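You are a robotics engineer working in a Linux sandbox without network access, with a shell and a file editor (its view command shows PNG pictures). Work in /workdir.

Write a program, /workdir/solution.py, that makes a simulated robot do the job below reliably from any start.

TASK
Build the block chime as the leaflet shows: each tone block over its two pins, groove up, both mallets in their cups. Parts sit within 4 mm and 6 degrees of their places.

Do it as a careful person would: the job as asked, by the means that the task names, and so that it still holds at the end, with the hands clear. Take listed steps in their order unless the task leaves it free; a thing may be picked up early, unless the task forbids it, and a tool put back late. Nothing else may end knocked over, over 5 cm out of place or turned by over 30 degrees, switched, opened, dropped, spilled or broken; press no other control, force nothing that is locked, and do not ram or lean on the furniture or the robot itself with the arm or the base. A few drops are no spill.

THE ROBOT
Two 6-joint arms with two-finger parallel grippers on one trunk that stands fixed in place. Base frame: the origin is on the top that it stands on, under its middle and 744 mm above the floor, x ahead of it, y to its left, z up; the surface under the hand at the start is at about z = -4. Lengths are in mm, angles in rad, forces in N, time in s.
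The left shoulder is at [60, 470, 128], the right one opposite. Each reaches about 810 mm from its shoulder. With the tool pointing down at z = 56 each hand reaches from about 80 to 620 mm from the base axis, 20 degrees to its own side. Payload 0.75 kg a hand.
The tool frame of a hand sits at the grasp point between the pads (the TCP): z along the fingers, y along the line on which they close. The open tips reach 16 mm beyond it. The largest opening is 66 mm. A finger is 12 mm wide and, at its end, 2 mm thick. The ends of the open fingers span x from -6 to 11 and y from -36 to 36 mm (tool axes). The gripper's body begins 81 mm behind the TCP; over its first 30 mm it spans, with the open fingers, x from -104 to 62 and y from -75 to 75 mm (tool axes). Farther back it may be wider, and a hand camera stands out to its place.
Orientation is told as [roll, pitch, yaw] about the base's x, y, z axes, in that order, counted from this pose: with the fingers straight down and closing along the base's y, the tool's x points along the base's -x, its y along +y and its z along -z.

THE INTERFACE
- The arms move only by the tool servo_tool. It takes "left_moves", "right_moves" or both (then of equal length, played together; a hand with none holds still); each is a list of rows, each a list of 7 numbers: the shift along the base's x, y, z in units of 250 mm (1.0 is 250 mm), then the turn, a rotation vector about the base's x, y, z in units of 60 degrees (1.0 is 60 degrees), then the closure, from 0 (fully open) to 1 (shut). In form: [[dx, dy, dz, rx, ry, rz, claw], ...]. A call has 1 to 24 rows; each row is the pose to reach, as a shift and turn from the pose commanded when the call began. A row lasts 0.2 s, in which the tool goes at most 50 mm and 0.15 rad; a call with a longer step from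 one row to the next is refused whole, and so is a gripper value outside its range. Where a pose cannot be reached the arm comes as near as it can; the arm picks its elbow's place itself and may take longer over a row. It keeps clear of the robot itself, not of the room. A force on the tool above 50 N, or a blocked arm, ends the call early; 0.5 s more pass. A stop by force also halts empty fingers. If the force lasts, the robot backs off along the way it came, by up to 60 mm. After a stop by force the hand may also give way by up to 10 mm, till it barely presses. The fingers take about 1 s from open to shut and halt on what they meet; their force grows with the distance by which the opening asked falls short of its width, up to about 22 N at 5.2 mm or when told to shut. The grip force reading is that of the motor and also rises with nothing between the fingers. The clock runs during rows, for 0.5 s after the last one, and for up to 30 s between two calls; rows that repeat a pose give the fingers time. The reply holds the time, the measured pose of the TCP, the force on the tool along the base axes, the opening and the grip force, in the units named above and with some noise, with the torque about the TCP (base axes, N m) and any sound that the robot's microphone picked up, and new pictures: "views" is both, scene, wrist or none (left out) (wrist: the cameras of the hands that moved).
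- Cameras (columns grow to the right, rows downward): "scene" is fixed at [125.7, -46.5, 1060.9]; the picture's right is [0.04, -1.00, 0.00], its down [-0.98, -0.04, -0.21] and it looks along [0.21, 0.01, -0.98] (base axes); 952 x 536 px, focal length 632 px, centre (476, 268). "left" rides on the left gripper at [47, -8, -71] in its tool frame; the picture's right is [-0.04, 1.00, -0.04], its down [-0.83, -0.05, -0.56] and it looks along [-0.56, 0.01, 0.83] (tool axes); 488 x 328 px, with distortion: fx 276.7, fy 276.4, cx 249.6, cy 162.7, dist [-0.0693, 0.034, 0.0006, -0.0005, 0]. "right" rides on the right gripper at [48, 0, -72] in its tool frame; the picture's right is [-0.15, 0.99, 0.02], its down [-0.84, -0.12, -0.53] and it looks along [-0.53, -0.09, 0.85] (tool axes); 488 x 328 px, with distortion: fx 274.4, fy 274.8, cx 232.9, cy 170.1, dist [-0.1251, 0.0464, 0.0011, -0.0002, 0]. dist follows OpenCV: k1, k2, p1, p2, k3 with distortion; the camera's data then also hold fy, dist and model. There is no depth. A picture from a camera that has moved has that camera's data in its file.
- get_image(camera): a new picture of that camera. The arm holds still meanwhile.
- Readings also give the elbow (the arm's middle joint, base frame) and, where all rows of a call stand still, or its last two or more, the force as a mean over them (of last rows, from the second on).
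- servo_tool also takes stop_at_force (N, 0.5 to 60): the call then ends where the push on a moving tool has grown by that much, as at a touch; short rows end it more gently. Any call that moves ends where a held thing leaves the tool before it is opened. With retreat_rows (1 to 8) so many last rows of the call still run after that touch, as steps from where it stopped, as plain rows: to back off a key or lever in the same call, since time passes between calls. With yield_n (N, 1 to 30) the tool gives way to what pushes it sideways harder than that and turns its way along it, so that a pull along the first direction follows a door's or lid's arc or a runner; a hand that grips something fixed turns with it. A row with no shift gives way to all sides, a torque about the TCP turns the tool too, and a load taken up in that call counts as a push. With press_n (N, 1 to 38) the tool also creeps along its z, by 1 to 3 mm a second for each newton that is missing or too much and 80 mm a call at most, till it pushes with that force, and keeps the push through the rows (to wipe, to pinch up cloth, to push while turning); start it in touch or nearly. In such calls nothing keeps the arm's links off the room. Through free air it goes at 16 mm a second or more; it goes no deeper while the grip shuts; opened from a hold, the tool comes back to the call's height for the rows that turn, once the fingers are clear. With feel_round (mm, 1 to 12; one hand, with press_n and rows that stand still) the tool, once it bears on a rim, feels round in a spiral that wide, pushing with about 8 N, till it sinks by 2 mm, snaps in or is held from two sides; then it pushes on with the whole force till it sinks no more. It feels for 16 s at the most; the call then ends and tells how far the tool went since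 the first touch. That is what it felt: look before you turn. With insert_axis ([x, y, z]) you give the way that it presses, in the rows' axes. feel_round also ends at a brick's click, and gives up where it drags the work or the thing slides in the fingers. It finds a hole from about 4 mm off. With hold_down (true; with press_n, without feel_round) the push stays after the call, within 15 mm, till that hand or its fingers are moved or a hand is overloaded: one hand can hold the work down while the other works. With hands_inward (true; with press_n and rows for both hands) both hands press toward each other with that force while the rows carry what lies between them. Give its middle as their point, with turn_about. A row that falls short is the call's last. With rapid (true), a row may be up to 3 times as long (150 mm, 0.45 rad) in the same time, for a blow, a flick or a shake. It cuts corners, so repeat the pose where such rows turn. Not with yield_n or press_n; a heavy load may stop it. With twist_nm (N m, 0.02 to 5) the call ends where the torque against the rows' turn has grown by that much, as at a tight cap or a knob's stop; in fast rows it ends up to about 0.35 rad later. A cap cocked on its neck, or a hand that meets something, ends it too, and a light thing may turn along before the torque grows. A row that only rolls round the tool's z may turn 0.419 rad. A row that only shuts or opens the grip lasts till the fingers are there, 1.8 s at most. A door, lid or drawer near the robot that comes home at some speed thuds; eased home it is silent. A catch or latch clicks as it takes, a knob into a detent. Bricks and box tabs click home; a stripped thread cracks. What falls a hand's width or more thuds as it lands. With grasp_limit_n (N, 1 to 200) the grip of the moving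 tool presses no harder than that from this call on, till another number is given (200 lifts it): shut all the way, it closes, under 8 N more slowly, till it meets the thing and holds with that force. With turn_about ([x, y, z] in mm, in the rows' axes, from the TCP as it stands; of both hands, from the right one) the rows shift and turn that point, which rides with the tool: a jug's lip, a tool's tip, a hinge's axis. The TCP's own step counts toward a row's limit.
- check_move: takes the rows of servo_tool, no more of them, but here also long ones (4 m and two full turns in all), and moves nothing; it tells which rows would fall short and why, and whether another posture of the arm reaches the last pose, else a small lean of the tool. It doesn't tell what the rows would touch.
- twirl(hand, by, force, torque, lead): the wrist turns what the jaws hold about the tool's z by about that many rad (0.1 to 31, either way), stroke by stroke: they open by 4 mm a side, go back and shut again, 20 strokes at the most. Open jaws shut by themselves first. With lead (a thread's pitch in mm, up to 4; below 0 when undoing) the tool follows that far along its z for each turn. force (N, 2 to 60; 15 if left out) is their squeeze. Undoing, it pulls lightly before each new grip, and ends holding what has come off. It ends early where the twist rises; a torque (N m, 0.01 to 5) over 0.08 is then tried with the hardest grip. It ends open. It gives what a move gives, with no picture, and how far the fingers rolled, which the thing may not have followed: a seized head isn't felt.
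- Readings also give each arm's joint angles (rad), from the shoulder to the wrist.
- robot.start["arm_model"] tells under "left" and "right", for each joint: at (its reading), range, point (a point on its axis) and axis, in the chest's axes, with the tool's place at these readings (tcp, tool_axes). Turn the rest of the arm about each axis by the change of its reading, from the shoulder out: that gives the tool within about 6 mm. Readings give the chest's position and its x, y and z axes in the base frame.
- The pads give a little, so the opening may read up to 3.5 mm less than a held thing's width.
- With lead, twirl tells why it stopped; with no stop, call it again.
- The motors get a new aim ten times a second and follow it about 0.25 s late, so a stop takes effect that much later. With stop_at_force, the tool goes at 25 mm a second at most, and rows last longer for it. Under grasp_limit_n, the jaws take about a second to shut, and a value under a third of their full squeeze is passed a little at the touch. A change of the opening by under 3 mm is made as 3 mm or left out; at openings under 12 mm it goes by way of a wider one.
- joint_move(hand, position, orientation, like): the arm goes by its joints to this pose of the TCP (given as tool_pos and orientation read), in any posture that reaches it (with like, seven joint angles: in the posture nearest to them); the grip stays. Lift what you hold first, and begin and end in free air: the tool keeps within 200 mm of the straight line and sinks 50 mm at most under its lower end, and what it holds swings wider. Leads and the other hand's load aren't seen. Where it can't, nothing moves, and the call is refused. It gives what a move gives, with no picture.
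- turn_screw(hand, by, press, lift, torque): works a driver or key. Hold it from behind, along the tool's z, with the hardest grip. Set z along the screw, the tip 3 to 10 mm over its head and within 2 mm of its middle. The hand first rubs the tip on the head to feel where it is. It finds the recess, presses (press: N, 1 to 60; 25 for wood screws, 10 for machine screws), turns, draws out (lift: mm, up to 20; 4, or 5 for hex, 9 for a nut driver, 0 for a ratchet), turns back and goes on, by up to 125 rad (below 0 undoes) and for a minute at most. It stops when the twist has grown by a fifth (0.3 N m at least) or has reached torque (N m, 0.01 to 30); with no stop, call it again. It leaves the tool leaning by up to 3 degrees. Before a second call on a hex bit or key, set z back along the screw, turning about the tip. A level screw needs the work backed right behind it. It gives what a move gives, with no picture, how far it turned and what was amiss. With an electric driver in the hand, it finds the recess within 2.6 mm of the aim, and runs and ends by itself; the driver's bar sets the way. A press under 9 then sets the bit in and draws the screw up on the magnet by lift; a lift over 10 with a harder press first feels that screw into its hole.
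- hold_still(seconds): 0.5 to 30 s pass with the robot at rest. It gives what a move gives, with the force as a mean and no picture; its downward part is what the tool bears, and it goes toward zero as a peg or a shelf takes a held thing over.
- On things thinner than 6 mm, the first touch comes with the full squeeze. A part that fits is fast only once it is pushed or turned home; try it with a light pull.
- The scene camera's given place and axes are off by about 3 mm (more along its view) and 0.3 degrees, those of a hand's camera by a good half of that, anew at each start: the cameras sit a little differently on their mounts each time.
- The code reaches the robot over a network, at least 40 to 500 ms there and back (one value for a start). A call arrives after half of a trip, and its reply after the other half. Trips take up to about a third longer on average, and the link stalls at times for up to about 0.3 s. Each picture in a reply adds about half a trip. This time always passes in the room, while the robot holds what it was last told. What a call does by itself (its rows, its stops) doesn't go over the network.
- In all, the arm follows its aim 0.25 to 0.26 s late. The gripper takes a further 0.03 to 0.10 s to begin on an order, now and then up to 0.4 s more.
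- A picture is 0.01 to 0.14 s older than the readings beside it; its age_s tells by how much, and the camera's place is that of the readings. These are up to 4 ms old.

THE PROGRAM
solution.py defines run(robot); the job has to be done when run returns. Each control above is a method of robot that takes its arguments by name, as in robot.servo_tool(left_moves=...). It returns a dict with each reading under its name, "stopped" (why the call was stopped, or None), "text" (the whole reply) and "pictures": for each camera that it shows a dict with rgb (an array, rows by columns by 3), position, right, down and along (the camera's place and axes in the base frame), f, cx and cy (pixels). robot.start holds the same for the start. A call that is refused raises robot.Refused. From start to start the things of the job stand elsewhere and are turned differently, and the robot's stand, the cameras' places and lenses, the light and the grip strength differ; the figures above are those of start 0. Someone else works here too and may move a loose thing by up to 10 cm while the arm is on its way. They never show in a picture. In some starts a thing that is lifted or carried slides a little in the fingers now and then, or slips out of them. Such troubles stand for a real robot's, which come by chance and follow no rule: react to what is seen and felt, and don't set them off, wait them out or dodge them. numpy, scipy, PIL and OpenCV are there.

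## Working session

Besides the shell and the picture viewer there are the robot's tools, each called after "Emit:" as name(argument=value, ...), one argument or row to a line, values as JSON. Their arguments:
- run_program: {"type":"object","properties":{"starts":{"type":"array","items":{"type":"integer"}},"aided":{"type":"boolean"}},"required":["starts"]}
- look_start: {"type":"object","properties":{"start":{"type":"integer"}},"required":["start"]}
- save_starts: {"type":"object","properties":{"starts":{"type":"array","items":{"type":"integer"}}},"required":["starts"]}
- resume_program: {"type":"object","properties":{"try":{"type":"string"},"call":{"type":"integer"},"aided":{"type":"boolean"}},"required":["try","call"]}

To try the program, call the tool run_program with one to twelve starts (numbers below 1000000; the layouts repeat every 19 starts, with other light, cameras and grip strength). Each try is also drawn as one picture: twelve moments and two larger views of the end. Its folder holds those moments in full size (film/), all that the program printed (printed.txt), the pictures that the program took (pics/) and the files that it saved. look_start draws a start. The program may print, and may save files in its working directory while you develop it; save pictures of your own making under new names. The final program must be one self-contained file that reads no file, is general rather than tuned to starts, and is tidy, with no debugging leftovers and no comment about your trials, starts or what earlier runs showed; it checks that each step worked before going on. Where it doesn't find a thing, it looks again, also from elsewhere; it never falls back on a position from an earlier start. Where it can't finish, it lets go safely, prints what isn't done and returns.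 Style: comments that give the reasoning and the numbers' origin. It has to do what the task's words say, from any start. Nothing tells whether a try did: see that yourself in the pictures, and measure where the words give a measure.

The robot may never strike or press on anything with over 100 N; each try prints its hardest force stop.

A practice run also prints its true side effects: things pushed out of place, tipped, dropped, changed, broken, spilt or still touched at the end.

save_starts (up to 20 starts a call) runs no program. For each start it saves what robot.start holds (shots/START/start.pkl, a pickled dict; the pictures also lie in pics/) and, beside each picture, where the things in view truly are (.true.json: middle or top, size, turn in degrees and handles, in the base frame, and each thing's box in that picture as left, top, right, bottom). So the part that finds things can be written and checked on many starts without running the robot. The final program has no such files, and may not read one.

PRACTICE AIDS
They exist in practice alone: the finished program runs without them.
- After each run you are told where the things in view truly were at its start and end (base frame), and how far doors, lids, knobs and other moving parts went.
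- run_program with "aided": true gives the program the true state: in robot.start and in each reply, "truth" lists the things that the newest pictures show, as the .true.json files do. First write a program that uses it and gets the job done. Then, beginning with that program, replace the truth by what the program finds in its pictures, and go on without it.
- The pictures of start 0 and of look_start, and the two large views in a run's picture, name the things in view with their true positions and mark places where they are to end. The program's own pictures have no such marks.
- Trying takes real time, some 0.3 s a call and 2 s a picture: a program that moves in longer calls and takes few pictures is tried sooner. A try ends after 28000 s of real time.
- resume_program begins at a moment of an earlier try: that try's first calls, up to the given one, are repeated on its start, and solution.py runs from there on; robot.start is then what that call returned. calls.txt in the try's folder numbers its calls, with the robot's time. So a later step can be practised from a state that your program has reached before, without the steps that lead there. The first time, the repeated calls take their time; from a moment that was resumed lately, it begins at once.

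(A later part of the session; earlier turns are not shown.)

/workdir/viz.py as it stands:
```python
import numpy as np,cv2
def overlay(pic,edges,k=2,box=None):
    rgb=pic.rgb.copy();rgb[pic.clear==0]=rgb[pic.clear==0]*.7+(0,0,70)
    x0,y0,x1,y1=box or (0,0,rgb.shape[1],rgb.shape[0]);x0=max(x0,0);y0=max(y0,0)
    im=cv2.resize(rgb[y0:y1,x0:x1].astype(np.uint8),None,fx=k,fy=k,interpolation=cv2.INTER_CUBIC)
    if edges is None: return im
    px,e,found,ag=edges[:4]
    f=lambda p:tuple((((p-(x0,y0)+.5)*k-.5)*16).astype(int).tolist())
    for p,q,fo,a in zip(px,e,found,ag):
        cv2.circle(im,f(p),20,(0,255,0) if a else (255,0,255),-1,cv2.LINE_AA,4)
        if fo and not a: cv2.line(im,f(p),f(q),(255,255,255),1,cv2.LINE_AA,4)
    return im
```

View /workdir/v/m1.png

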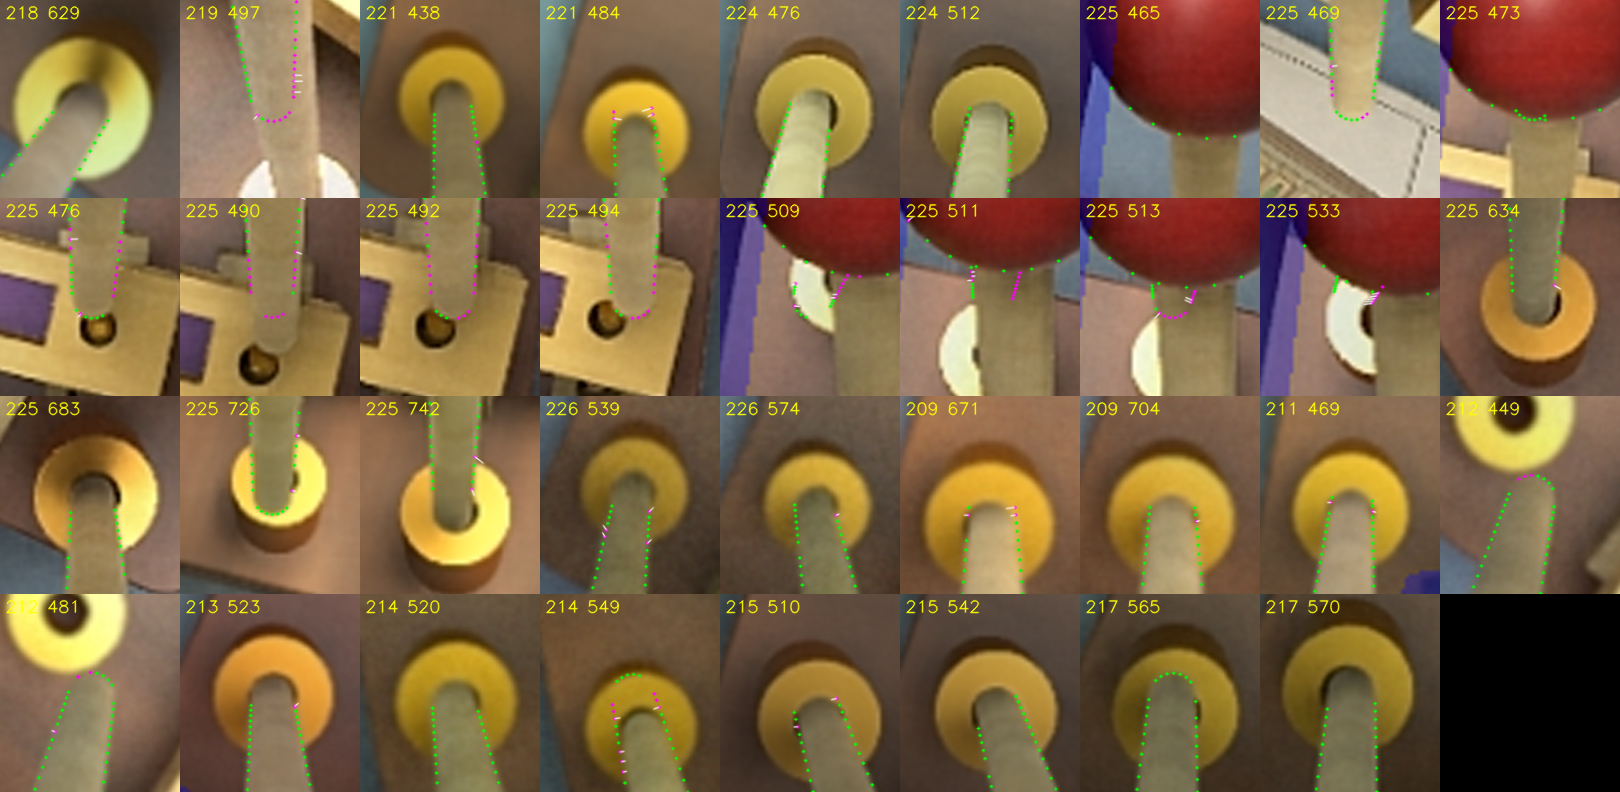

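```bash
cd /workdir && ls && wc -l src/*.py && grep -n "least" src/*.py
```

```text
build.py
calls.py
dev.py
dev_old.py
e1.py
e2.py
e3.py
ed.py
final.py
geo.py
kin.py
lg
lib0.py
mk_b.py
mont.py
o1.txt
o2.txt
old
pics
plot.py
rep
replay.py
runs
s_drop.py
s_tmp.py
scenes.py
shots
solution.py
src
start0
t1.py
t2.py
t3.py
t4.py
t5.py
t_b.py
t_b2.py
t_c.py
t_cam.py
t_find.py
t_h.py
t_h2.py
t_h3.py
t_h4.py
t_l.py
t_m.py
t_mv.py
t_plan.py
t_play.py
t_seek.py
v
viz.py
x_env.py
zoom.py
   304 src/a_parts.py
   553 src/b_see.py
   252 src/c_arm.py
   819 src/d_job.py
    67 src/z_dbg.py
  1995 total
src/c_arm.py:242:    """The least distance of any point from any box; negative inside one."""
src/c_arm.py:243:    least = limit
src/c_arm.py:249:            least = min(least, (norm(beyond.clip(0), axis=1) + beyond.max(1).clip(None, 0)).min())
src/c_arm.py:250:    return least
src/d_job.py:217:        swivels, least = ((0, -2, 2, -4, 4), 20) if part in MALLETS else ((0,), 15)
src/d_job.py:219:        if not sighting.fits or sighting.hits < least or sighting.share < 0.6:
src/d_job.py:223:        if sighting.hits < least or sighting.share < 0.6:
```

```bash
cd /workdir && sed -n 1,420p src/d_job.py
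```

```text
# ----------------------------------------------------------------------------- the job

CRUISE = 200.0      # height of an empty hand on long ways: over the mallets (155 mm at most)
CARRY = 75.0        # height of a carried part's foot: just over the pins of the built chime
HANDOVER = shift(300, 0, 180)       # in free air, midway between the arms
MOST_STEPS = 30     # ten parts, and room for setbacks

Plan = namedtuple("Plan", "cost arm part grasp width opening goal")
NO_PLAN = Plan(np.inf, *[None] * 6)


class Builder:
    def __init__(self, robot):
        self.robot, self.world = robot, World()
        self.arms = [Arm(robot, side, self.world) for side in ("right", "left")]
        self.robot_boxes = [(shift(z=40), np.array([55, 55, 40])),      # the mast and its foot
                            (shift(z=300), np.array([30, 30, 300]))]
        self.robot_boxes += [(shift(*arm.shoulder[:2], 80), np.array([50, 50, 80]))
                             for arm in self.arms]
        self.leaflets = []
        self.doubted = set()        # parts whose place no hand's picture bears out just now
        self.disturbed = set()      # parts that may have come to lie in any way
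        self.snags = []             # places where a finger met something unforeseen
        self.fitted = []            # the parts let go in their seats, once for each time
        # Each search of the whole table is shifted and turned against the one before.
        self.sweeps = itertools.cycle([(0, 0.0), (60, 0.8), (-60, -0.8)])

    # ---- where things belong

    def point(self, part, x, y, z):
        return apply(self.world.value[part], np.array([x, y, z]) * self.world.scale)

    def seats(self, part):
        """The poses in which such a part is in place."""
        if isinstance(part, Rail):
            return [spanning(*[self.point(BASE, *c, BOARD_TOP) for c in pair]) for pair in DOWELS]
        if isinstance(part, Mallet):
            return [shift(*self.point(BASE, *c, BOARD_TOP + STICK_LENGTH)) for c in CUPS]
        # The rails have play on their dowels, so a block goes by where their pins really are.
        pins = [self.point(rail, *c, FELT_TOP) for rail in RAILS for c in PINS
                if rail in self.world.known]
        ends = [self.point(BASE, 40 * part.index - 115, y, BOARD_TOP + FELT_TOP)
                for y in part.feet[:, 0]]
        ends = [next((pin for pin in pins if norm(pin - end) < 5), end) for end in ends]
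        return [spanning(*ends)]

    def sits_in(self, part, seat):
        """Whether the part was last seen there, well within the task's 4 mm and 6 degrees."""
        if part not in self.world.known:
            return False
        pose, feet = self.world.value[part], part.feet * self.world.scale
        if isinstance(part, Mallet):
            # A ball that stays over the cup has its stick in it, whose middle is half as far
            # off.  One that leans by all the cup's play is set in anew, but only twice.
            miss, lean = offset(pose, seat), 6.5 if self.fitted.count(part) < 3 else 12
            return norm(miss[:2]) < lean and abs(miss[2]) < 5
        miss = min(norm(apply(pose, feet) - apply(seat, feet[::way]), axis=1).max()
                   for way in (1, -1))
        return miss < 3 and pose[2, 2] > np.cos(6 * DEG)

    def chime(self):
        """The base and the parts that sit in their places on it."""
        if BASE not in self.world.known:
            return []
        return [BASE] + [part for part in PARTS[1:]
                         if any(self.sits_in(part, seat) for seat in self.seats(part))]

    def open_places(self):
        """The places still to fill, in the leaflet's order: the parts that would do, and the
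        number of the seat.  Of two like seats the far one comes first, to work back from it."""
        places, chime = [], self.chime()
        for group in [RAILS] + [[block] for block in BLOCKS] + [MALLETS]:
            seats = self.seats(group[0])
            for i in np.argsort([-norm(seat[:3, 3] - self.arms[0].shoulder) for seat in seats]):
                if not any(self.sits_in(part, seats[i]) for part in group):
                    places.append(([part for part in group if part not in chime], i))
        return places

    # ---- moving about

    def boxes(self, parts):
        scale = self.world.scale
        return [(self.world.value[part] @ shift(*np.multiply(middle, scale)),
                 np.multiply(half, scale)) for part in parts for middle, half in part.boxes]

    def other(self, arm):
        return self.arms[1 - self.arms.index(arm)]

    def obstacles(self, arm, but):
        """What an arm must keep clear of.  The other hand makes way unless it holds a part."""
        others = [part for part in self.world.known if part is not but]
        hand = self.other(arm).boxes() if self.other(arm).part else []
        return self.robot_boxes + self.leaflets + self.boxes(others) + hand

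    def hull(self, arm):
        """Points on the hand and on what it holds, in the tool's frame."""
        points = [GRIPPER, *finger_points(max(arm.gap, arm.opening))]
        if arm.part:
            points += [apply(arm.hold, skin(*box) * self.world.scale) for box in arm.part.boxes]
        return np.vstack(points)

    def ways(self, arm, goal):
        """Paths to a pose: first the lowest and shortest that keep well clear of everything
        known, then the tighter ones."""
        start, hull, boxes = arm.pose(), self.hull(arm), self.obstacles(arm, arm.part)
        ends = [(pose[:2, 3], clearance(apply(pose, hull), boxes)) for pose in (start, goal)]

        def spare_room(pose):
            # 12 mm are wanted, or less close to an end that is itself in a tight spot.
            wanted = min(12, *[room - 1 + 0.05 * norm(pose[:2, 3] - at) for at, room in ends])
            return clearance(apply(pose, hull), boxes) - wanted

        def routes():
            floor = max(start[2, 3], goal[2, 3])
            if norm(offset(goal, start)[:2]) < 120:
                yield [goal]
            else:
                hanging = goal[2, 3] - apply(goal, hull)[:, 2].min()
                floor = max(floor, CARRY + hanging if arm.part else CRUISE)
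            for rise, detour in itertools.product((0, 25, 60, 100, 150), (0, -50, 50, -100, 100)):
                up, over = (arm.drawn_in(shift(z=floor + rise - pose[2, 3]) @ pose, 0.45)
                            for pose in (start, goal))
                crossing = arm.swing(up, over)
                middle = [shift(x=detour) @ crossing[len(crossing) // 2]] if detour else []
                yield [up, *middle, over, goal]

        tight = []
        for corners in routes():
            path = []
            for a, b in zip([start] + corners, corners):    # a pause keeps each corner square
                path += [arm.drawn_in(pose) for pose in arm.swing(a, b) + [b]]
            room = min(map(spare_room, path))
            DBG.routes[id(path)] = 'room', room, 'ends', ends[0][1], ends[1][1], len(corners), corners[0][2, 3]  #DBG
            if room >= 0:
                yield path
            else:
                tight.append((round(-room), path))
        yield from (path for _, path in sorted(tight, key=lambda entry: entry[0]))

    def travel(self, arm, *goals):
        """Go to the first of these poses that the arm can get to."""
        for goal in goals:
            for path in itertools.islice(self.ways(arm, goal), 3):
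                if arm.allows(path):
                    DBG.log('  travel', arm.side, DBG.P(goal @ DOWN), *DBG.routes[id(path)])  #DBG
                    return arm.follow(path)
        raise Setback(f"the {arm.side} arm found no way")

    def stand_off(self, arm, pose, back, up):
        """Go above and behind a tool pose, from where the camera sees what is at that pose."""
        hull, boxes = self.hull(arm), self.obstacles(arm, arm.part)
        behind = pose[:2, 0] / norm(pose[:2, 0])
        options = [arm.drawn_in(shift(*behind * distance) @ withdrawn(pose, up + rise), 0.45)
                   for rise in (0, 30, 60, 100) for distance in dict.fromkeys([back, back / 2, 0])]
        self.travel(arm, *sorted(options, key=lambda option: (
            not arm.reaches(option), -clearance(apply(option, hull), boxes, 14))))

    def park(self, arm):
        """High up on the arm's own side, out of the other arm's way and the scene camera's."""
        spot = shift(330, 500, 280) if arm.side == "left" else shift(280, -680, 280) @ turn(z=-0.7)
        if norm(offset(spot @ DOWN, arm.pose())[:3]) > 30:
            arm.spread_fingers()
            self.travel(arm, spot @ DOWN)

    def make_way_for(self, arm):
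        self.park(self.other(arm))

    # ---- looking

    def look(self, arm):
        """Take a picture with a hand and learn from it, also how its load sits in the fingers.
        Gives the picture and the parts that it bears out."""
        world, picture = self.world, arm.picture()
        world.shake()
        DBG.snap(self)  #DBG
        if arm.part:
            self.find_in_hand(arm, picture)
        chime = [part for part in self.chime() if part is not arm.part]
        sightings = world.observe(picture, chime)
        if arm.part:
            DBG.old = arm.hold  #DBG
            arm.hold = (world.value[arm.side, "mount"] @ inv(world.camera(picture))
                        @ world.value[arm.part])
        DBG.look(self, arm, picture, sightings)  #DBG
        seen = {part for part, sighting in sightings.items() if sighting.confirmed}
        # Far, slanting views are too poor to cast doubt on anything.
        near = {part: sighting for part, sighting in sightings.items()
                if norm(offset(world.value[part], world.camera(picture))[:3]) < 420}
        self.doubted |= {part for part, sighting in near.items() if sighting.refuted}
        if sum(0.4 * near[part].count - near[part].hits for part in chime if part in near) > 2:
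            self.doubted.add(BASE)
        self.doubted -= seen
        if BLOCKS[0] in chime:      # the rails are in shadow then, but the blocks vouch for them
            self.doubted -= set(RAILS)
        return picture, seen

    def find_in_hand(self, arm, picture):
        """The pads fix the load sideways, but it may slide or swivel between them, and a bar
        that is held askew may turn flat to them."""
        world, part, tool = self.world, arm.part, arm.pose()
        sigma = spread((3, 1, 3), 2 if part in MALLETS else (0.5 + 30 * abs(arm.hold[1, 2]), 2, 1))

        def weigh(hold):
            world.suppose(picture, part, tool @ hold, sigma, tool)
            step, _, sightings = world.match(picture, [part])
            value, merit = world.stepped(step, world.rows), sightings[part].evidence
            if part in MALLETS:
                pose = inv(world.camera(picture, value)) @ value[part]
                merit -= 30 * picture.stick_unevenness(pose, world.scale)
            return merit, sightings[part]

        def best_of(holds):
            return weigh(max(holds, key=lambda hold: weigh(hold)[0]))[1]

        # A stick's end is easily taken for a cup's rim, so several swivels are weighed.  The
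        # ball alone gives up to 16 edges, and they say nothing of the stick.
        swivels, least = ((0, -2, 2, -4, 4), 20) if part in MALLETS else ((0,), 15)
        sighting = best_of(nudge(arm.hold, spread(0, (0, swivel, 0))) for swivel in swivels)
        if not sighting.fits or sighting.hits < least or sighting.share < 0.6:
            DBG.log('   in hand?', DBG.S(sighting))  #DBG
            sighting = best_of([arm.hold, *slipped(part, arm.hold)])
            DBG.log('   in hand:', DBG.S(sighting))  #DBG
        if sighting.hits < least or sighting.share < 0.6:
            world.suppose(picture, part, tool @ arm.hold, sigma, tool)
            raise Setback(f"the {part.name} is not seen in the fingers")

    def scene(self):
        return Picture("scene", self.robot.get_image(camera="scene")["pictures"]["scene"])

    def overview(self):
        """A scene picture, with the empty hands out of the way."""
        for arm in self.arms:
            if not arm.part:
                self.park(arm)
        return self.scene()

    def missing(self, parts):
        return [part for part in parts if part in self.doubted or part not in self.world.known]

    def seek_afresh(self, part):
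        """Have the next survey search for a part, beginning at its last place."""
        self.world.forget(part)
        self.doubted.add(part)

    def guesses(self, picture, part):
        """Where the picture may show a part: near its last place, or wherever it looks like it."""
        world = self.world
        if part in world.known and picture.camera != "scene":
            yield world.value[part], spread((6, 6, 3), 2)
        pinned = part not in MALLETS and part in self.chime()
        yield from likely_poses(picture, world.camera(picture), part, world.scale,
                                part in self.disturbed and not pinned, world.value[part])

    def seek(self, picture, parts):
        """Search a picture for those of the parts that are missing.  Gives leads, each a part
        and a spot: what the picture shows only in part, or only from the distant scene camera."""
        world, chime, leads = self.world, self.chime(), []
        accounted_for = set(world.known) - self.doubted

        def search(part, guesses, along=()):
            group = [part, *along]
            taken = self.boxes(accounted_for.difference(group))
            found, spots = world.search(picture, part, guesses, taken, along)
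            leads.extend((BASE if along else part, spot) for spot in spots)
            if found:
                accounted_for.update(group)
                self.doubted.difference_update(group)
                if picture.camera == "scene":
                    self.doubted.update(group)
                    world.loosen_together(group, 2, 1)

        if BASE in self.missing(parts) and len(chime) > 1:
            # The board is partly covered, so go by the bar that was put on last.
            top = [part for part in chime if part not in MALLETS][-1]
            places = likely_places(picture, world.camera(picture), top,
                                   shift(z=world.value[top][2, 3]), world.scale)
            search(top, [(pose @ turn(z=way), spread(4, 3))
                         for pose in [world.value[top]] + places for way in (0, np.pi)],
                   [part for part in chime if part is not top])
        for part in self.missing(parts):
            search(part, self.guesses(picture, part))
        # Kits differ by up to 8 percent, and a fit of the long board pulls in from about 4.
        for scale in (1.06, 0.94):
            if not world.known and not self.arms[0].calibrated:
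                world.assume_scale(scale)
                search(BASE, self.guesses(picture, BASE))
                if not world.known:
                    world.assume_scale(1.0)
        return leads

    def gaze(self, arm, spot, yaw=0.0, lean=(0.0, 0.0)):
        """Look at a spot of the table.  The yaw counts from the arm's direction; a spot near
        the shoulder is looked at more from the side."""
        self.make_way_for(arm)
        arm.spread_fingers()
        for more in (0, 1, -1, 2, -2):
            view = (shift(*spot[:2]) @ turn(z=bearing(spot[:2] - arm.shoulder[:2]) + yaw + more)
                    @ shift(-80) @ turn(*lean) @ shift(z=215) @ DOWN)
            if norm(view[:2, 3] - arm.shoulder[:2]) > 170 and abs(yaw + more) < 2.2:
                break
        self.stand_off(arm, view, 0, 0)
        return self.look(arm)[0]

    def calibrate(self, arm, part):
        """Views of one part from several sides show how far the arm's readings are off.
        Gives the pictures."""
        pictures = []
        if not arm.calibrated:
            for yaw, lean in [(0, (0, 0)), (-1.1, (0.3, 0)), (0, (0, -0.3)), (1.1, (-0.3, 0))]:
                pictures.append(self.gaze(arm, self.world.value[part][:2, 3], yaw, lean))
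                self.seek(pictures[-1], [part])
            arm.calibrated = True
        return pictures

    def looker(self, spot):
        """The arm to look at a spot with: the right one, unless it is too far to the left."""
        return self.arms[int(norm(spot - self.arms[0].shoulder[:2]) > 700 and spot[1] > 0)]

    def tell_side(self, bar):
        """From above, a bar on its side looks much the same either way round.  A slanting
        view across it shows where its groove or its pins are."""
        world, spot = self.world, self.world.value[bar][:2, 3]
        arm = self.looker(spot)
        yaw = (bearing(world.value[bar][:, 0]) - bearing(spot - arm.shoulder[:2])) % np.pi
        picture = self.gaze(arm, spot, yaw - np.pi / 2, (0, -0.3))

        def evidence(pose):
            world.suppose(picture, bar, pose, spread(2, 1))
            sighting = world.match(picture, [bar])[2][bar]
            DBG.log('   side', DBG.P(pose), DBG.S(sighting))  #DBG
            return sighting.evidence

        reverse = shift(z=2 * bar.half[2] * world.scale) @ turn(y=np.pi)
        world.value[bar] = max([world.value[bar], world.value[bar] @ reverse], key=evidence)

    def survey(self, parts):
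        """Find those of the parts that are missing: where they were last seen, with the scene
        camera, and at last with the hands' cameras all over the table."""
        world, visited = self.world, []

        def look_round(spot, wanted, yaw=0.0):
            arm = self.looker(spot)
            if not self.missing([BASE]):
                self.calibrate(arm, BASE)
            return self.seek(self.gaze(arm, spot, yaw), wanted)

        def follow_up(leads):
            while leads:
                part, spot = leads.pop()
                visits = sum(other is part and norm(spot - at) < 50 for other, at in visited)
                if self.missing([part]) and visits < 2:
                    visited.append((part, spot))
                    leads += look_round(spot, [part], 1.2 * visits)

        follow_up([(part, world.value[part][:2, 3]) for part in 2 * parts[::-1]
                   if part in self.doubted])
        for part in self.doubted - set(self.chime()):
            world.forget(part)
        if self.missing(parts):
            follow_up(2 * self.seek(self.overview(), parts)[::-1])
        if not self.missing(parts):
            return
        aside, yaw = next(self.sweeps)
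        for y, x in itertools.product((-300, -470, -130, 40, 210), (330, 500, 170)):
            if self.missing(parts):
                follow_up(look_round(np.array([x, y + aside]), parts, yaw))
            if self.missing(parts):     # the arm may have hidden it from the scene camera before
                follow_up(self.seek(self.scene(), parts))

    # ---- planning

    @staticmethod
    def ball_grasps(up, to_stand):
        """Ways to take a mallet whose frame has the vertical `up`: the cost, and the tool's
        pose in that frame.  To stand it in a cup, the camera must see the stick's end, as it
        does at leans of 0 to 8 degrees on one side of the ball and 52 to 70 on the other."""
        by_the_tips = DOWN @ shift(-1, 0, -10)      # for a ball that lies on the table
        if up[2] > 0.9:
            for yaw, lean, roll in itertools.product(range(0, 360, 30), (8, 0),
                                                     (0, -15, 15, -30, 30)):
                yield ((8 - lean + abs(roll)) / 8,
                       turn(z=yaw * DEG) @ turn(x=roll * DEG) @ turn(y=lean * DEG)
                       @ DOWN @ shift(-1, 0, -4 - abs(roll) / 8))
        elif to_stand:
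            for lean, roll in itertools.product((60, 52, 70), (0, -12, 12)):
                yield ((abs(lean - 60) + abs(roll)) / 8,
                       turn(z=bearing(up) + roll * DEG) @ turn(y=lean * DEG) @ by_the_tips)
        else:
            for yaw, lean in itertools.product(range(0, 360, 15), (0, -15, 15, -30, 30)):
                grasp = turn(*tilt_to(up)) @ turn(z=yaw * DEG) @ turn(y=lean * DEG) @ by_the_tips
                if abs(grasp[2, 1]) < 0.65:     # the stick must pass between the fingers
                    yield 10 * abs(grasp[2, 1]) + abs(lean) / 8, grasp

    def bar_grasps(self, part, face):
        """The same for a rail or block, from the face that is on top at that roll.  Leaning
        and rolling add reach, and like a grip off the middle they get round tall neighbours."""
        half = part.half * self.world.scale
        # Leaning far forward, the camera would lose sight of a block's far hole.  A rail is
        # taken midway between two pins.
        leans, places = (0, -10, 10, -18, 18, 25), (0, -0.34, 0.34, -0.68, 0.68)
        if part in BLOCKS:
            leans, places = (0, -10, 8, -18, -26, -36), places + (-0.88, 0.88)
        for way, lean, along, roll in itertools.product((0, np.pi), leans, places,
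                                                        (0, -8, 8, -16, 16)):
            tips = 4 + abs(lean) / 10 + abs(roll) / 5       # their height over the bar's underside
            yield (abs(lean) / 8 + 10 * abs(along) + abs(roll) / 2,
                   shift(z=half[2]) @ turn(x=(roll - face) * DEG) @ turn(z=way)
                   @ shift(along * half[0], 0, tips - half[2])
                   @ turn(y=lean * DEG) @ DOWN @ shift(z=-FINGERTIP))

    def awkwardness(self, arm, tool, gap, lift, boxes):
        """The cost of working at a tool pose; infinite where the hand cannot."""
        raised = shift(z=lift) @ tool
        if not (arm.reaches(tool) and arm.reaches(raised)):
            return np.inf
        fingers, gripper = apply(tool, finger_points(gap)), apply(tool, GRIPPER)
        body = min(clearance(np.vstack([gripper, *fingers[4:]]), boxes, 15), gripper[:, 2].min())
        tips = min(clearance(np.vstack(fingers[:4]), boxes, 3), fingers[..., 2].min())
        joints = arm.reading_for(raised)
        return (np.inf if body < 3 else (15 - body) / 2 + 2 * (3 - tips)
```

```bash
cd /workdir && sed -n 420,820p src/d_job.py
```

```text
        return (np.inf if body < 3 else (15 - body) / 2 + 2 * (3 - tips)
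                + 8 * max(0, 0.55 - joints[2]) + 0.2 * abs(joints[5])
                + sum(8 for snag in self.snags if norm(snag - tool[:3, 3]) < 15))

    def crowding(self, arm, tool):
        """The further cost of a tool pose close to the robot's own body, which only the robot
        can judge: none with 5 mm to spare, infinite if it would not go there."""
        cost = 0
        for box in self.robot_boxes:
            if clearance(apply(tool, GRIPPER), [box], 70) < 70:
                towards = offset(box[0], tool)[:2]
                if not arm.can_descend_to(tool):
                    return np.inf
                if not arm.can_descend_to(shift(*5 * towards / norm(towards)) @ tool):
                    cost = 8
        return cost

    def plan(self, arms, part, pose, goal):
        """The cheapest Plan for taking a part from a pose to a goal; NO_PLAN if there is none."""
        scale, obstacles = self.world.scale, {arm: self.obstacles(arm, part) for arm in arms}
        face = np.copysign(90 * round(roll_of(goal) / 90), roll_of(pose))
        width, lift = 2 * scale * part.half[2 if face % 180 else 1], part.depth * scale + 10
        goals = [goal @ turn(z=yaw * DEG) for yaw in range(0, 360, 20 if part in MALLETS else 180)]
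        grasps = (self.ball_grasps(pose[2, :3], goal[2, 2] > 0.9) if part in MALLETS
                  else self.bar_grasps(part, face))
        best = NO_PLAN
        for (cost, grasp), arm in itertools.product(sorted(grasps, key=lambda way: way[0]), arms):
            if cost >= best.cost:
                break
            tool, boxes = pose @ grasp, obstacles[arm]
            cost, opening = min((cost + tight + self.awkwardness(arm, tool, gap, lift, boxes), gap)
                                for gap, tight in ((width + 14, 0), (width + 7, 1)))
            if cost >= best.cost:
                continue
            costs = [cost + self.awkwardness(arm, g @ grasp, width + 7, lift, boxes) for g in goals]
            cost = min(costs) + (min(costs) < best.cost and self.crowding(arm, tool))
            if cost < best.cost:
                best = Plan(cost, arm, part, grasp, width, opening, goals[np.argmin(costs)])
        return best

    def free_spots(self, part, arms):
        """The best poses on bare table where these arms all reach a part."""
        picture = self.overview()
        view, shown, corner = picture.top_view(self.world.camera(picture), 0)
        view = cv2.GaussianBlur(view, (0, 0), 1)
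        odd = view - np.median(view[shown], axis=0)
        rough = cv2.morphologyEx(view, cv2.MORPH_GRADIENT, np.ones((3, 3))).max(2) > 0.12
        cluttered = rough | ~shown | (abs(odd).max(2) > 0.45)
        room = skin((0, 0, 10), (max(part.half[0], 70) + 20, 40, 1), 6)
        boxes, spots = self.obstacles(arms[0], part), []
        for x, y, yaw in itertools.product(range(120, 440, 20), range(-360, 200, 20),
                                           range(12 if part in MALLETS else 6)):
            stretch = sum(max(0, abs(norm((x, y) - arm.shoulder[:2]) - 400) - 130) for arm in arms)
            if stretch < 90:
                pose = shift(x, y) @ turn(z=yaw * np.pi / 6)
                points = apply(pose, room)
                cells = ((points[:, :2] - corner) / CELL).astype(int)
                column, row = cells.clip(0, np.array(shown.shape[::-1]) - 1).T
                near_mast = max(0, 220 - norm((x, y)))
                spots.append((300 * cluttered[row, column].mean() + stretch / 3 + near_mast / 5
                              - clearance(points, boxes, 20), pose))
        return [pose for _, pose in sorted(spots, key=lambda spot: spot[0])[:16]]

    # ---- handling

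    def settle(self, arm, goal, probes, tolerance):
        """Repeat a short move till these points of the tool's frame are where they should be."""
        closest = np.inf
        for _ in range(6):
            miss = apply(goal, probes) - apply(arm.pose(), probes)
            if norm(miss[:, :2], axis=1).max() < tolerance and abs(miss[:, 2]).max() < 1.5:
                return True
            closest = min(closest, abs(miss).max())
            arm.move(goal)
        if closest > 6:
            raise Setback(f"the {arm.side} hand does not get where it is sent")
        return False

    def pick(self, arm, part, goal):
        """Take hold of a part, where it lies or from the other hand, and lift it.  Gives the
        goal, turned to suit the grasp."""
        world, giver = self.world, self.other(arm)
        self.calibrate(arm, part)

        # It may be moved while the hand is on its way: look from afar, then from close by.
        for _ in range(4):
            if not giver.part:
                self.make_way_for(arm)
            plan = self.plan([arm], part, world.value[part], goal)
            if self.missing([part]) or not plan.arm:
                raise Setback(f"the {part.name} is not where the {arm.side} hand can take it")
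            grasp = plan.grasp
            DBG.log('PICK', part.name, arm.side, DBG.P(world.value[part]), 'cost', plan[0], 'grasp', DBG.P(grasp @ DOWN), 'open', plan.opening)  #DBG
            arm.spread_fingers()
            self.stand_off(arm, world.value[part] @ grasp, 50, 40 if part in MALLETS else 120)
            if part in self.look(arm)[1]:
                arm.opening = plan.opening
                self.travel(arm, withdrawn(world.value[part] @ grasp, 32))
                if part in self.look(arm)[1]:
                    break
            if not giver.part:
                self.doubted.add(part)
                self.survey([part])
        else:
            raise Setback(f"the {part.name} is not seen clearly enough to take it")

        tool = world.value[part] @ grasp
        self.settle(arm, withdrawn(tool, 20), [(-30, 0, FINGERTIP), (30, 0, FINGERTIP)], 1.2)
        self.disturbed.add(part)
        for height in (7, 0):
            if not arm.lower(withdrawn(tool, height)):
                self.snags.append(tool[:3, 3])
                raise Setback(f"a finger met something beside the {part.name}")
        arm.grip(0)
        if not arm.grips(plan.width):
            raise Setback(f"the fingers did not close on the {part.name}")
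        arm.part, arm.source, arm.width = part, world.value[part], plan.width
        arm.hold = inv(arm.pose()) @ arm.source
        DBG.log('  gap', arm.gap, plan.width)  #DBG
        if giver.part:
            arm.source = plan.goal
            self.release(giver)
            self.park(giver)
        arm.move(shift(z=part.depth * world.scale + 10) @ tool)
        # A stick's end cannot be told from its dark holder, and a bar's side has no marks.
        if part not in MALLETS and abs(roll_of(goal)) < 45:
            self.look(arm)
        return plan.goal

    def release(self, arm):
        """Open just enough not to push a neighbour, and rise clear."""
        part, tool = arm.part, arm.pose()
        arm.part = None
        sideways = 6 if part in MALLETS else 1.5        # a mallet comes to lean in its cup
        self.world.loosen(part, spread((sideways, sideways, 2), 1))
        self.world.value[part] = tool @ arm.hold
        arm.grip(arm.gap + 8)
        arm.follow([arm.drawn_in(withdrawn(tool, height)) for height in (8, 16, 28, 45)])

    def check(self, arm, part, tool):
        """Look at a part that was let go at this tool pose."""
        arm.spread_fingers()
        self.doubted.add(part)
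        if tool[2, 2] > -np.cos(33 * DEG):
            tool = levelled(tool)
        for back, up in ((20, 60), (70, 60)) if part in MALLETS else ((50, 110), (-10, 90)):
            self.stand_off(arm, tool, back, up)
            self.look(arm)

    def lay_down(self, arm, spot):
        """Set the held bar down in that pose."""
        part = arm.part
        self.travel(arm, shift(z=40) @ spot @ inv(arm.hold))
        with suppress(Setback):     # unseen, it goes down as it last sat in the fingers
            self.look(arm)
        tool = spot @ inv(arm.hold)
        tool = shift(z=max(0, 2 - apply(tool, GRIPPER)[:, 2].min())) @ tool
        self.settle(arm, shift(z=20) @ tool, [(0, 0, 0)], 1.5)
        for height in (12, 5, -0.5):
            if not arm.lower(shift(z=height) @ tool):
                break       # it rests on something
        self.release(arm)
        self.check(arm, part, tool)

    def lay_mallet_down(self, arm, spots):
        """Set the stick's end on the table aslant, and lead the ball down in an arc about it;
        the ball turns between the pads."""
        length, boxes = STICK_LENGTH * self.world.scale, self.obstacles(arm, arm.part)
        grasp = turn(y=-30 * DEG) @ DOWN @ shift(*-arm.hold[:3, 3])
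        slants = np.linspace(min(np.arccos((grasp @ arm.hold)[2, 2]), 84 * DEG), 84 * DEG, 16)
        arc = [shift(length * (0.5 - np.sin(slant)), 0, length * np.cos(slant) + 3) @ grasp
               for slant in slants]
        spot = min(spots, key=lambda at: self.awkwardness(arm, at @ arc[-1], 30, 130, boxes) // 4)
        self.travel(arm, shift(z=25) @ spot @ arc[0])
        arm.follow([spot @ pose for pose in arc], touching=True)
        self.seek_afresh(arm.part)
        self.release(arm)

    def put_aside(self, arm):
        """Free a hand: its load goes back to where it lay, or else to a bare spot."""
        self.make_way_for(arm)
        part, boxes = arm.part, self.obstacles(arm, arm.part)
        bulk = apply(arm.source, np.vstack([skin(*box) for box in part.boxes]) * self.world.scale)
        if part not in MALLETS and bulk[:, 2].mean() < 20 and clearance(bulk, boxes) > 4:
            return self.lay_down(arm, arm.source)
        spots = [spot @ turn(z=way) for spot in self.free_spots(part, [arm]) for way in (0, np.pi)]
        if part in MALLETS:
            return self.lay_mallet_down(arm, spots)
        lie = resting(part, 90 * round(roll_of(DOWN @ arm.hold) / 90), self.world.scale)
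        self.lay_down(arm, min(spots, key=lambda spot: self.awkwardness(
            arm, spot @ lie @ inv(arm.hold), arm.gap + 8, 30, boxes) // 4) @ lie)

    def turn_over(self, part):
        """Roll a fallen bar by a quarter turn: one hand holds it out, rolled about half of the
        way, and the other takes it by its other two faces and lays it down."""
        pose, scale = self.world.value[part], self.world.scale
        face = 90 if abs(roll_of(pose)) > 135 else 0        # the roll that it is to end with
        offer = min((self.plan([arm], part, pose,
                               HANDOVER @ turn(z=way) @ resting(part, face + 46, scale))
                     for arm, way in zip(self.arms, (np.pi, 0))), key=lambda plan: plan.cost)
        if not offer.arm:
            raise Setback(f"no hand can turn the {part.name} over")
        giver, taker = offer.arm, self.other(offer.arm)
        self.calibrate(taker, BASE)
        spot = min((spot @ resting(part, face, scale) for spot in self.free_spots(part, self.arms)),
                   key=lambda spot: self.plan([taker], part, offer.goal, spot).cost // 4)
        DBG.log('TURN', part.name, giver.side, offer.cost, DBG.P(spot))  #DBG
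        offered = self.pick(giver, part, offer.goal)
        self.travel(giver, offered @ inv(giver.hold))
        with suppress(Setback):     # the other hand will see for itself how it is held
            self.look(giver)
        self.lay_down(taker, self.pick(taker, part, spot))
        self.seek_afresh(part)      # only a search weighs one face against another

    def fit(self, arm, number, planned):
        """Lower the held part into its seat, and let go once it is seen to be in."""
        world, part = self.world, arm.part
        depth, feet = part.depth * world.scale, part.feet * world.scale

        def seat():
            pose = self.seats(part)[number]
            angle = offset(planned, pose)[5]
            return pose @ turn(z=angle if part in MALLETS else np.pi * round(angle / np.pi))

        def tool(height):
            return shift(z=height) @ seat() @ inv(arm.hold)

        def look():
            """Where the part's feet are, counted from their seats."""
            self.look(arm)
            miss = apply(world.value[part], feet) - apply(seat(), feet)
            DBG.log('   feet', (miss - (0, 0, depth)).ravel())  #DBG
            return miss

        # The base may be moved while the hand is on its way.
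        back, up = (-15, 30) if part in MALLETS else (0.85 * part.half[0], 55)
        for sure in (False, True):
            self.make_way_for(arm)
            self.stand_off(arm, tool(depth), back, up)
            look()
            if sure or BASE not in self.doubted:
                self.travel(arm, tool(depth + 14))
                look()
            if sure or BASE not in self.doubted:
                break
            self.survey([BASE])
            if self.missing([BASE]) or np.isinf(
                    self.awkwardness(arm, tool(0), arm.gap + 8, depth, self.obstacles(arm, part))):
                raise Setback("the base has been moved")

        # If it does not go in where it seems right, feel round in steps of a pin's clearance.
        for aside in [(0, 0)] + list(itertools.product((0, 1.2, -1.2), repeat=2)):
            trial = shift(*seat()[:2, :2] @ aside)
            for _ in range(3):
                settled = self.settle(arm, trial @ tool(depth + 3), apply(arm.hold, feet),
                                      0.8 if part in MALLETS else 0.55)
                # So close to the cup, a stick's end would be mistaken for the bore's rim.
                if (settled if part in MALLETS
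                        else norm(look()[:, :2] - trial[:2, 3], axis=1).max() < 0.8):
                    break
            # The arm gives way by 1 mm for 4 N, so this presses gently if it finds no hole.
            for heights in [(1, -1, -3, -6), (-8, -9.5)]:
                arm.follow([trial @ tool(depth + height) for height in heights], touching=True)
                DBG.log('  probe F', arm.force)  #DBG
                self.jostle(part)
                miss = look()
                entered = miss[:, 2].max() < depth - 3 and abs(miss[:, :2]).max() < 6
                if entered or miss[:, 2].max() > depth - 0.5 or arm.force[2] > 11:
                    break       # it is plainly in, or plainly on the rim
            height = miss[:, 2].min()
            if entered:
                height = depth - 12 - arm.move(tool(depth - 12), touching=True)[2]
                if height < depth - 7.5:
                    break
            DBG.log('MISSED', part.name, entered)  #DBG
            arm.move(shift(z=14 + depth - height) @ arm.pose())
            look()
        else:
            raise Setback(f"the {part.name} does not go in")
        for height in np.arange(0, height - 1, 8)[::-1]:
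            if arm.move(tool(height), touching=True)[2] < -4:
                break
        self.jostle(part)
        self.fitted.append(part)
        let_go = arm.pose()
        self.release(arm)
        self.check(arm, part, let_go)
        DBG.log('PLACED', part.name, DBG.P(world.value[part]), (apply(world.value[part], feet) - apply(seat(), feet)).ravel(), self.sits_in(part, seat()))  #DBG
        if self.missing([part]) or not self.sits_in(part, seat()):
            raise Setback(f"the {part.name} is not seen in its place")

    def jostle(self, part):
        """After a touch the base may have slid, and what sits on it have shifted in its play."""
        chime = [other for other in self.chime() if other is not part]
        self.world.loosen_together(chime, 0.7, 0.2)
        for other in chime[1:]:
            self.world.loosen(other, spread((0.3, 0.3, 0.05), (0.1, 0.02, 0.15)))

    def install(self, parts, number):
        """Bring one of these parts to that seat, by way of the table if no one grasp will do."""
        world = self.world
        parts = [part for part in parts if part in self.disturbed] or parts     # may be in the way
        for part in parts:
            if part not in MALLETS and 25 < abs(roll_of(world.value[part])) < 155:
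                self.tell_side(part)
        goal = self.seats(parts[0])[number]
        plan = min((self.plan(self.arms, part, world.value[part], goal) for part in parts),
                   key=lambda plan: plan.cost)
        part = plan.part or parts[0]
        if plan.cost > 15 and part not in MALLETS and abs(roll_of(world.value[part])) > 25:
            return self.turn_over(part)
        if plan.cost > (25 if part in MALLETS else 6):
            for spot in self.free_spots(part, self.arms):
                if part in MALLETS:
                    spot = spot @ shift(STICK_LENGTH / 2, 0, BALL_RADIUS + 1) @ turn(y=90 * DEG)
                onward = self.plan(self.arms, part, spot, goal)
                if onward.cost < plan.cost - 2:
                    first = self.plan(self.arms, part, world.value[part], spot)
                    if first.arm:
                        DBG.log('RELAY', part.name, DBG.P(spot), plan.cost, first.cost, onward.cost)  #DBG
                        self.lay_down(first.arm, self.pick(first.arm, part, spot))
                        plan = onward
                        break
        if not plan.arm:
            raise Setback(f"no hand can bring the {part.name} to its place")
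        self.fit(plan.arm, number, self.pick(plan.arm, part, goal))

    def back_off(self):
        """After a setback, open the empty hands and raise both."""
        for arm in self.arms:
            if arm.part and not arm.grips(arm.width):    # it fell, from about here
                self.world.value[arm.part] = arm.pose() @ arm.hold
                self.seek_afresh(arm.part)
                arm.part = None
            with suppress(Setback):
                if not arm.part:
                    arm.grip(max(arm.opening, arm.gap + 8))
                if arm.pose()[2, 3] < CRUISE:
                    arm.move(arm.drawn_in(shift(z=50) @ arm.pose()))

    def get_bearings(self):
        """Find the leaflets and the base.  The base gives the kit's scale, without which
        the blocks cannot be told apart by their lengths."""
        pictures = [Picture("scene", self.robot.start["pictures"]["scene"]), self.overview()]
        self.leaflets = find_leaflets(self.world, pictures)
        self.survey([BASE])
        if self.missing([BASE]):
            raise Setback("the base was not found")
        # One slanting view leaves a sheet's distance open; the hand's views settle it.
        pictures += self.calibrate(self.arms[0], BASE)
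        self.leaflets = find_leaflets(self.world, pictures)

    def advance(self):
        """Fill the next open place.  False once a last look finds none."""
        for arm in self.arms:
            if arm.part:
                self.put_aside(arm)
        if not self.arms[0].calibrated:
            self.get_bearings()
        self.survey(PARTS)
        if self.missing([BASE]):
            raise Setback("the base was not found")
        if not self.open_places():
            for yaw in (-0.7, 0.7):
                self.gaze(self.arms[0], self.world.value[BASE][:2, 3], yaw)
            self.survey(PARTS)
        parts, number = (self.open_places() + [([], None)])[0]
        self.disturbed.update(self.missing(PARTS))
        for part in self.missing(self.chime() + parts):
            raise Setback(f"the {part.name} was not found")
        if parts:
            self.install(parts, number)
        return bool(parts)

    def build(self):
        setbacks = []
        for _ in range(MOST_STEPS):
            try:
                if not self.advance():
                    break
            except (Setback, self.robot.Refused) as why:
                DBG.log('SETBACK', why)  #DBG
                setbacks.append(str(why))
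                self.back_off()
                if setbacks.count(str(why)) == 5:       # this trouble will not go away
                    break
        for arm in sorted(self.arms, key=lambda arm: not arm.part):
            with suppress(Setback, self.robot.Refused):
                if arm.part:
                    self.put_aside(arm)
                self.park(arm)
        undone = [part.name for part in PARTS if part not in self.chime() or self.missing([part])]
        if undone:
            print(f"Not done: {', '.join(undone)}.  Last trouble: {(['none'] + setbacks)[-1]}.")
        else:
            print("The chime is built.")


def run(robot):
    Builder(robot).build()
```

```bash
cd /workdir && cat t_h3.py; cat build.py
```

```text
import sys,glob,re,replay,dev,pickle
from dev import *
from viz import overlay
out=[];ims=[]
for d in sorted(sum((glob.glob(f'runs/{r}_*') for r in sys.argv[1:]),[])):
    run=d[5:].replace('_start',':')
    for n in [int(l[1:l.index(']')]) for l in open(d+'/log.txt') if ' hold (' in l]:
        tips=[];row=[]
        for k in (0,1):
            b,pic=replay.state(run,n);w=b.world;arm=w.arms[pic.camera];part=arm.part
            if part not in MALLETS: break
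            tool=arm.pose();rng=np.random.default_rng(n);old=arm.hold
            arm.hold=nudge(arm.hold,k*spread(0,(*rng.normal(0,1.5,2),0)));DBG.lines=[]
            try: b.find_in_hand(arm,pic)
            except Setback: DBG.lines.append('FAIL')
            st,_,s=w.match(pic,[part]);s=s[part]
            v=w.stepped(st,w.rows);hh=v[arm.side,'mount']@inv(w.camera(pic,v))@v[part];tips.append(apply(hh,part.feet)[0]);row+=[DBG.S(s)]+[l[4:].strip() for l in DBG.lines]
        if row:
            e=norm(tips[0]-tips[1]),norm(tips[0]-apply(old,part.feet)[0]);out.append(e)
            if max(e)>1.5 or 'FAIL' in DBG.lines:
                print(run,n,np.round(e,1),*row)
                im=overlay(pic,DBG.edges,4);c=(pic.project(apply(inv(w.camera(pic,v))@v[part],part.feet[0]*w.scale))*4).astype(int)
                y=min(max(c[1]-110,0),im.shape[0]-220);ims.append((f'{run[4:]} {n}',im[y:y+220,c[0]-100:c[0]+100]))
    replay.state.__defaults__[0].clear()
out=np.array(out);print(len(out),out.mean(0).round(2),(out>1.5).sum(0));pickle.dump(ims,open(f'v/ims{sys.argv[1]}.pkl','wb'))
import glob,sys,re
fs=sorted(glob.glob('/workdir/src/[a-y]_*.py'));body=''.join(open(f).read() for f in fs)
dev=body+open('/workdir/src/z_dbg.py').read()
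final=''.join(l for l in body.splitlines(True) if '#DBG' not in l)
open('/workdir/dev.py','w').write(dev);open('/workdir/final.py','w').write(final)
if sys.argv[1:2]==['resume']:    # build.py resume RUN:START CALL [script.py]
    import pickle,base64,zlib,numpy as np,replay,dev as D
    start,calls,moves,snaps=pickle.load(open(replay.folder(sys.argv[2])+'/rec.pkl','rb'));n=int(sys.argv[3]);sn=snaps[n]
    start=dict(start,pictures={k:dict(p,rgb=np.zeros((9,9,3),np.uint8)) for k,p in start['pictures'].items()})
    for side,a in zip(('right','left'),sn['arms']):
        if 'command' not in a:
            class R: pass
            R.start=start;m=[m for m in moves if m[0]==side and m[7]<=n][-1]
            a.update(command=D.Arm(R,side,D.World()).tool_at(m[3]+m[4]+np.array([1.2,13,6,2.5,4,1.5])*1e-3*m[5]),sag=m[4],heading=m[5],calibrated=True)
    dev+='\nRESUME = %r\n'%base64.b64encode(zlib.compress(pickle.dumps((start,sn,n))))
    if len(sys.argv)>4: dev+=open(sys.argv[4]).read()
if len(sys.argv)>1: open('/workdir/solution.py','w').write(final if sys.argv[1]=='final' else dev)
```

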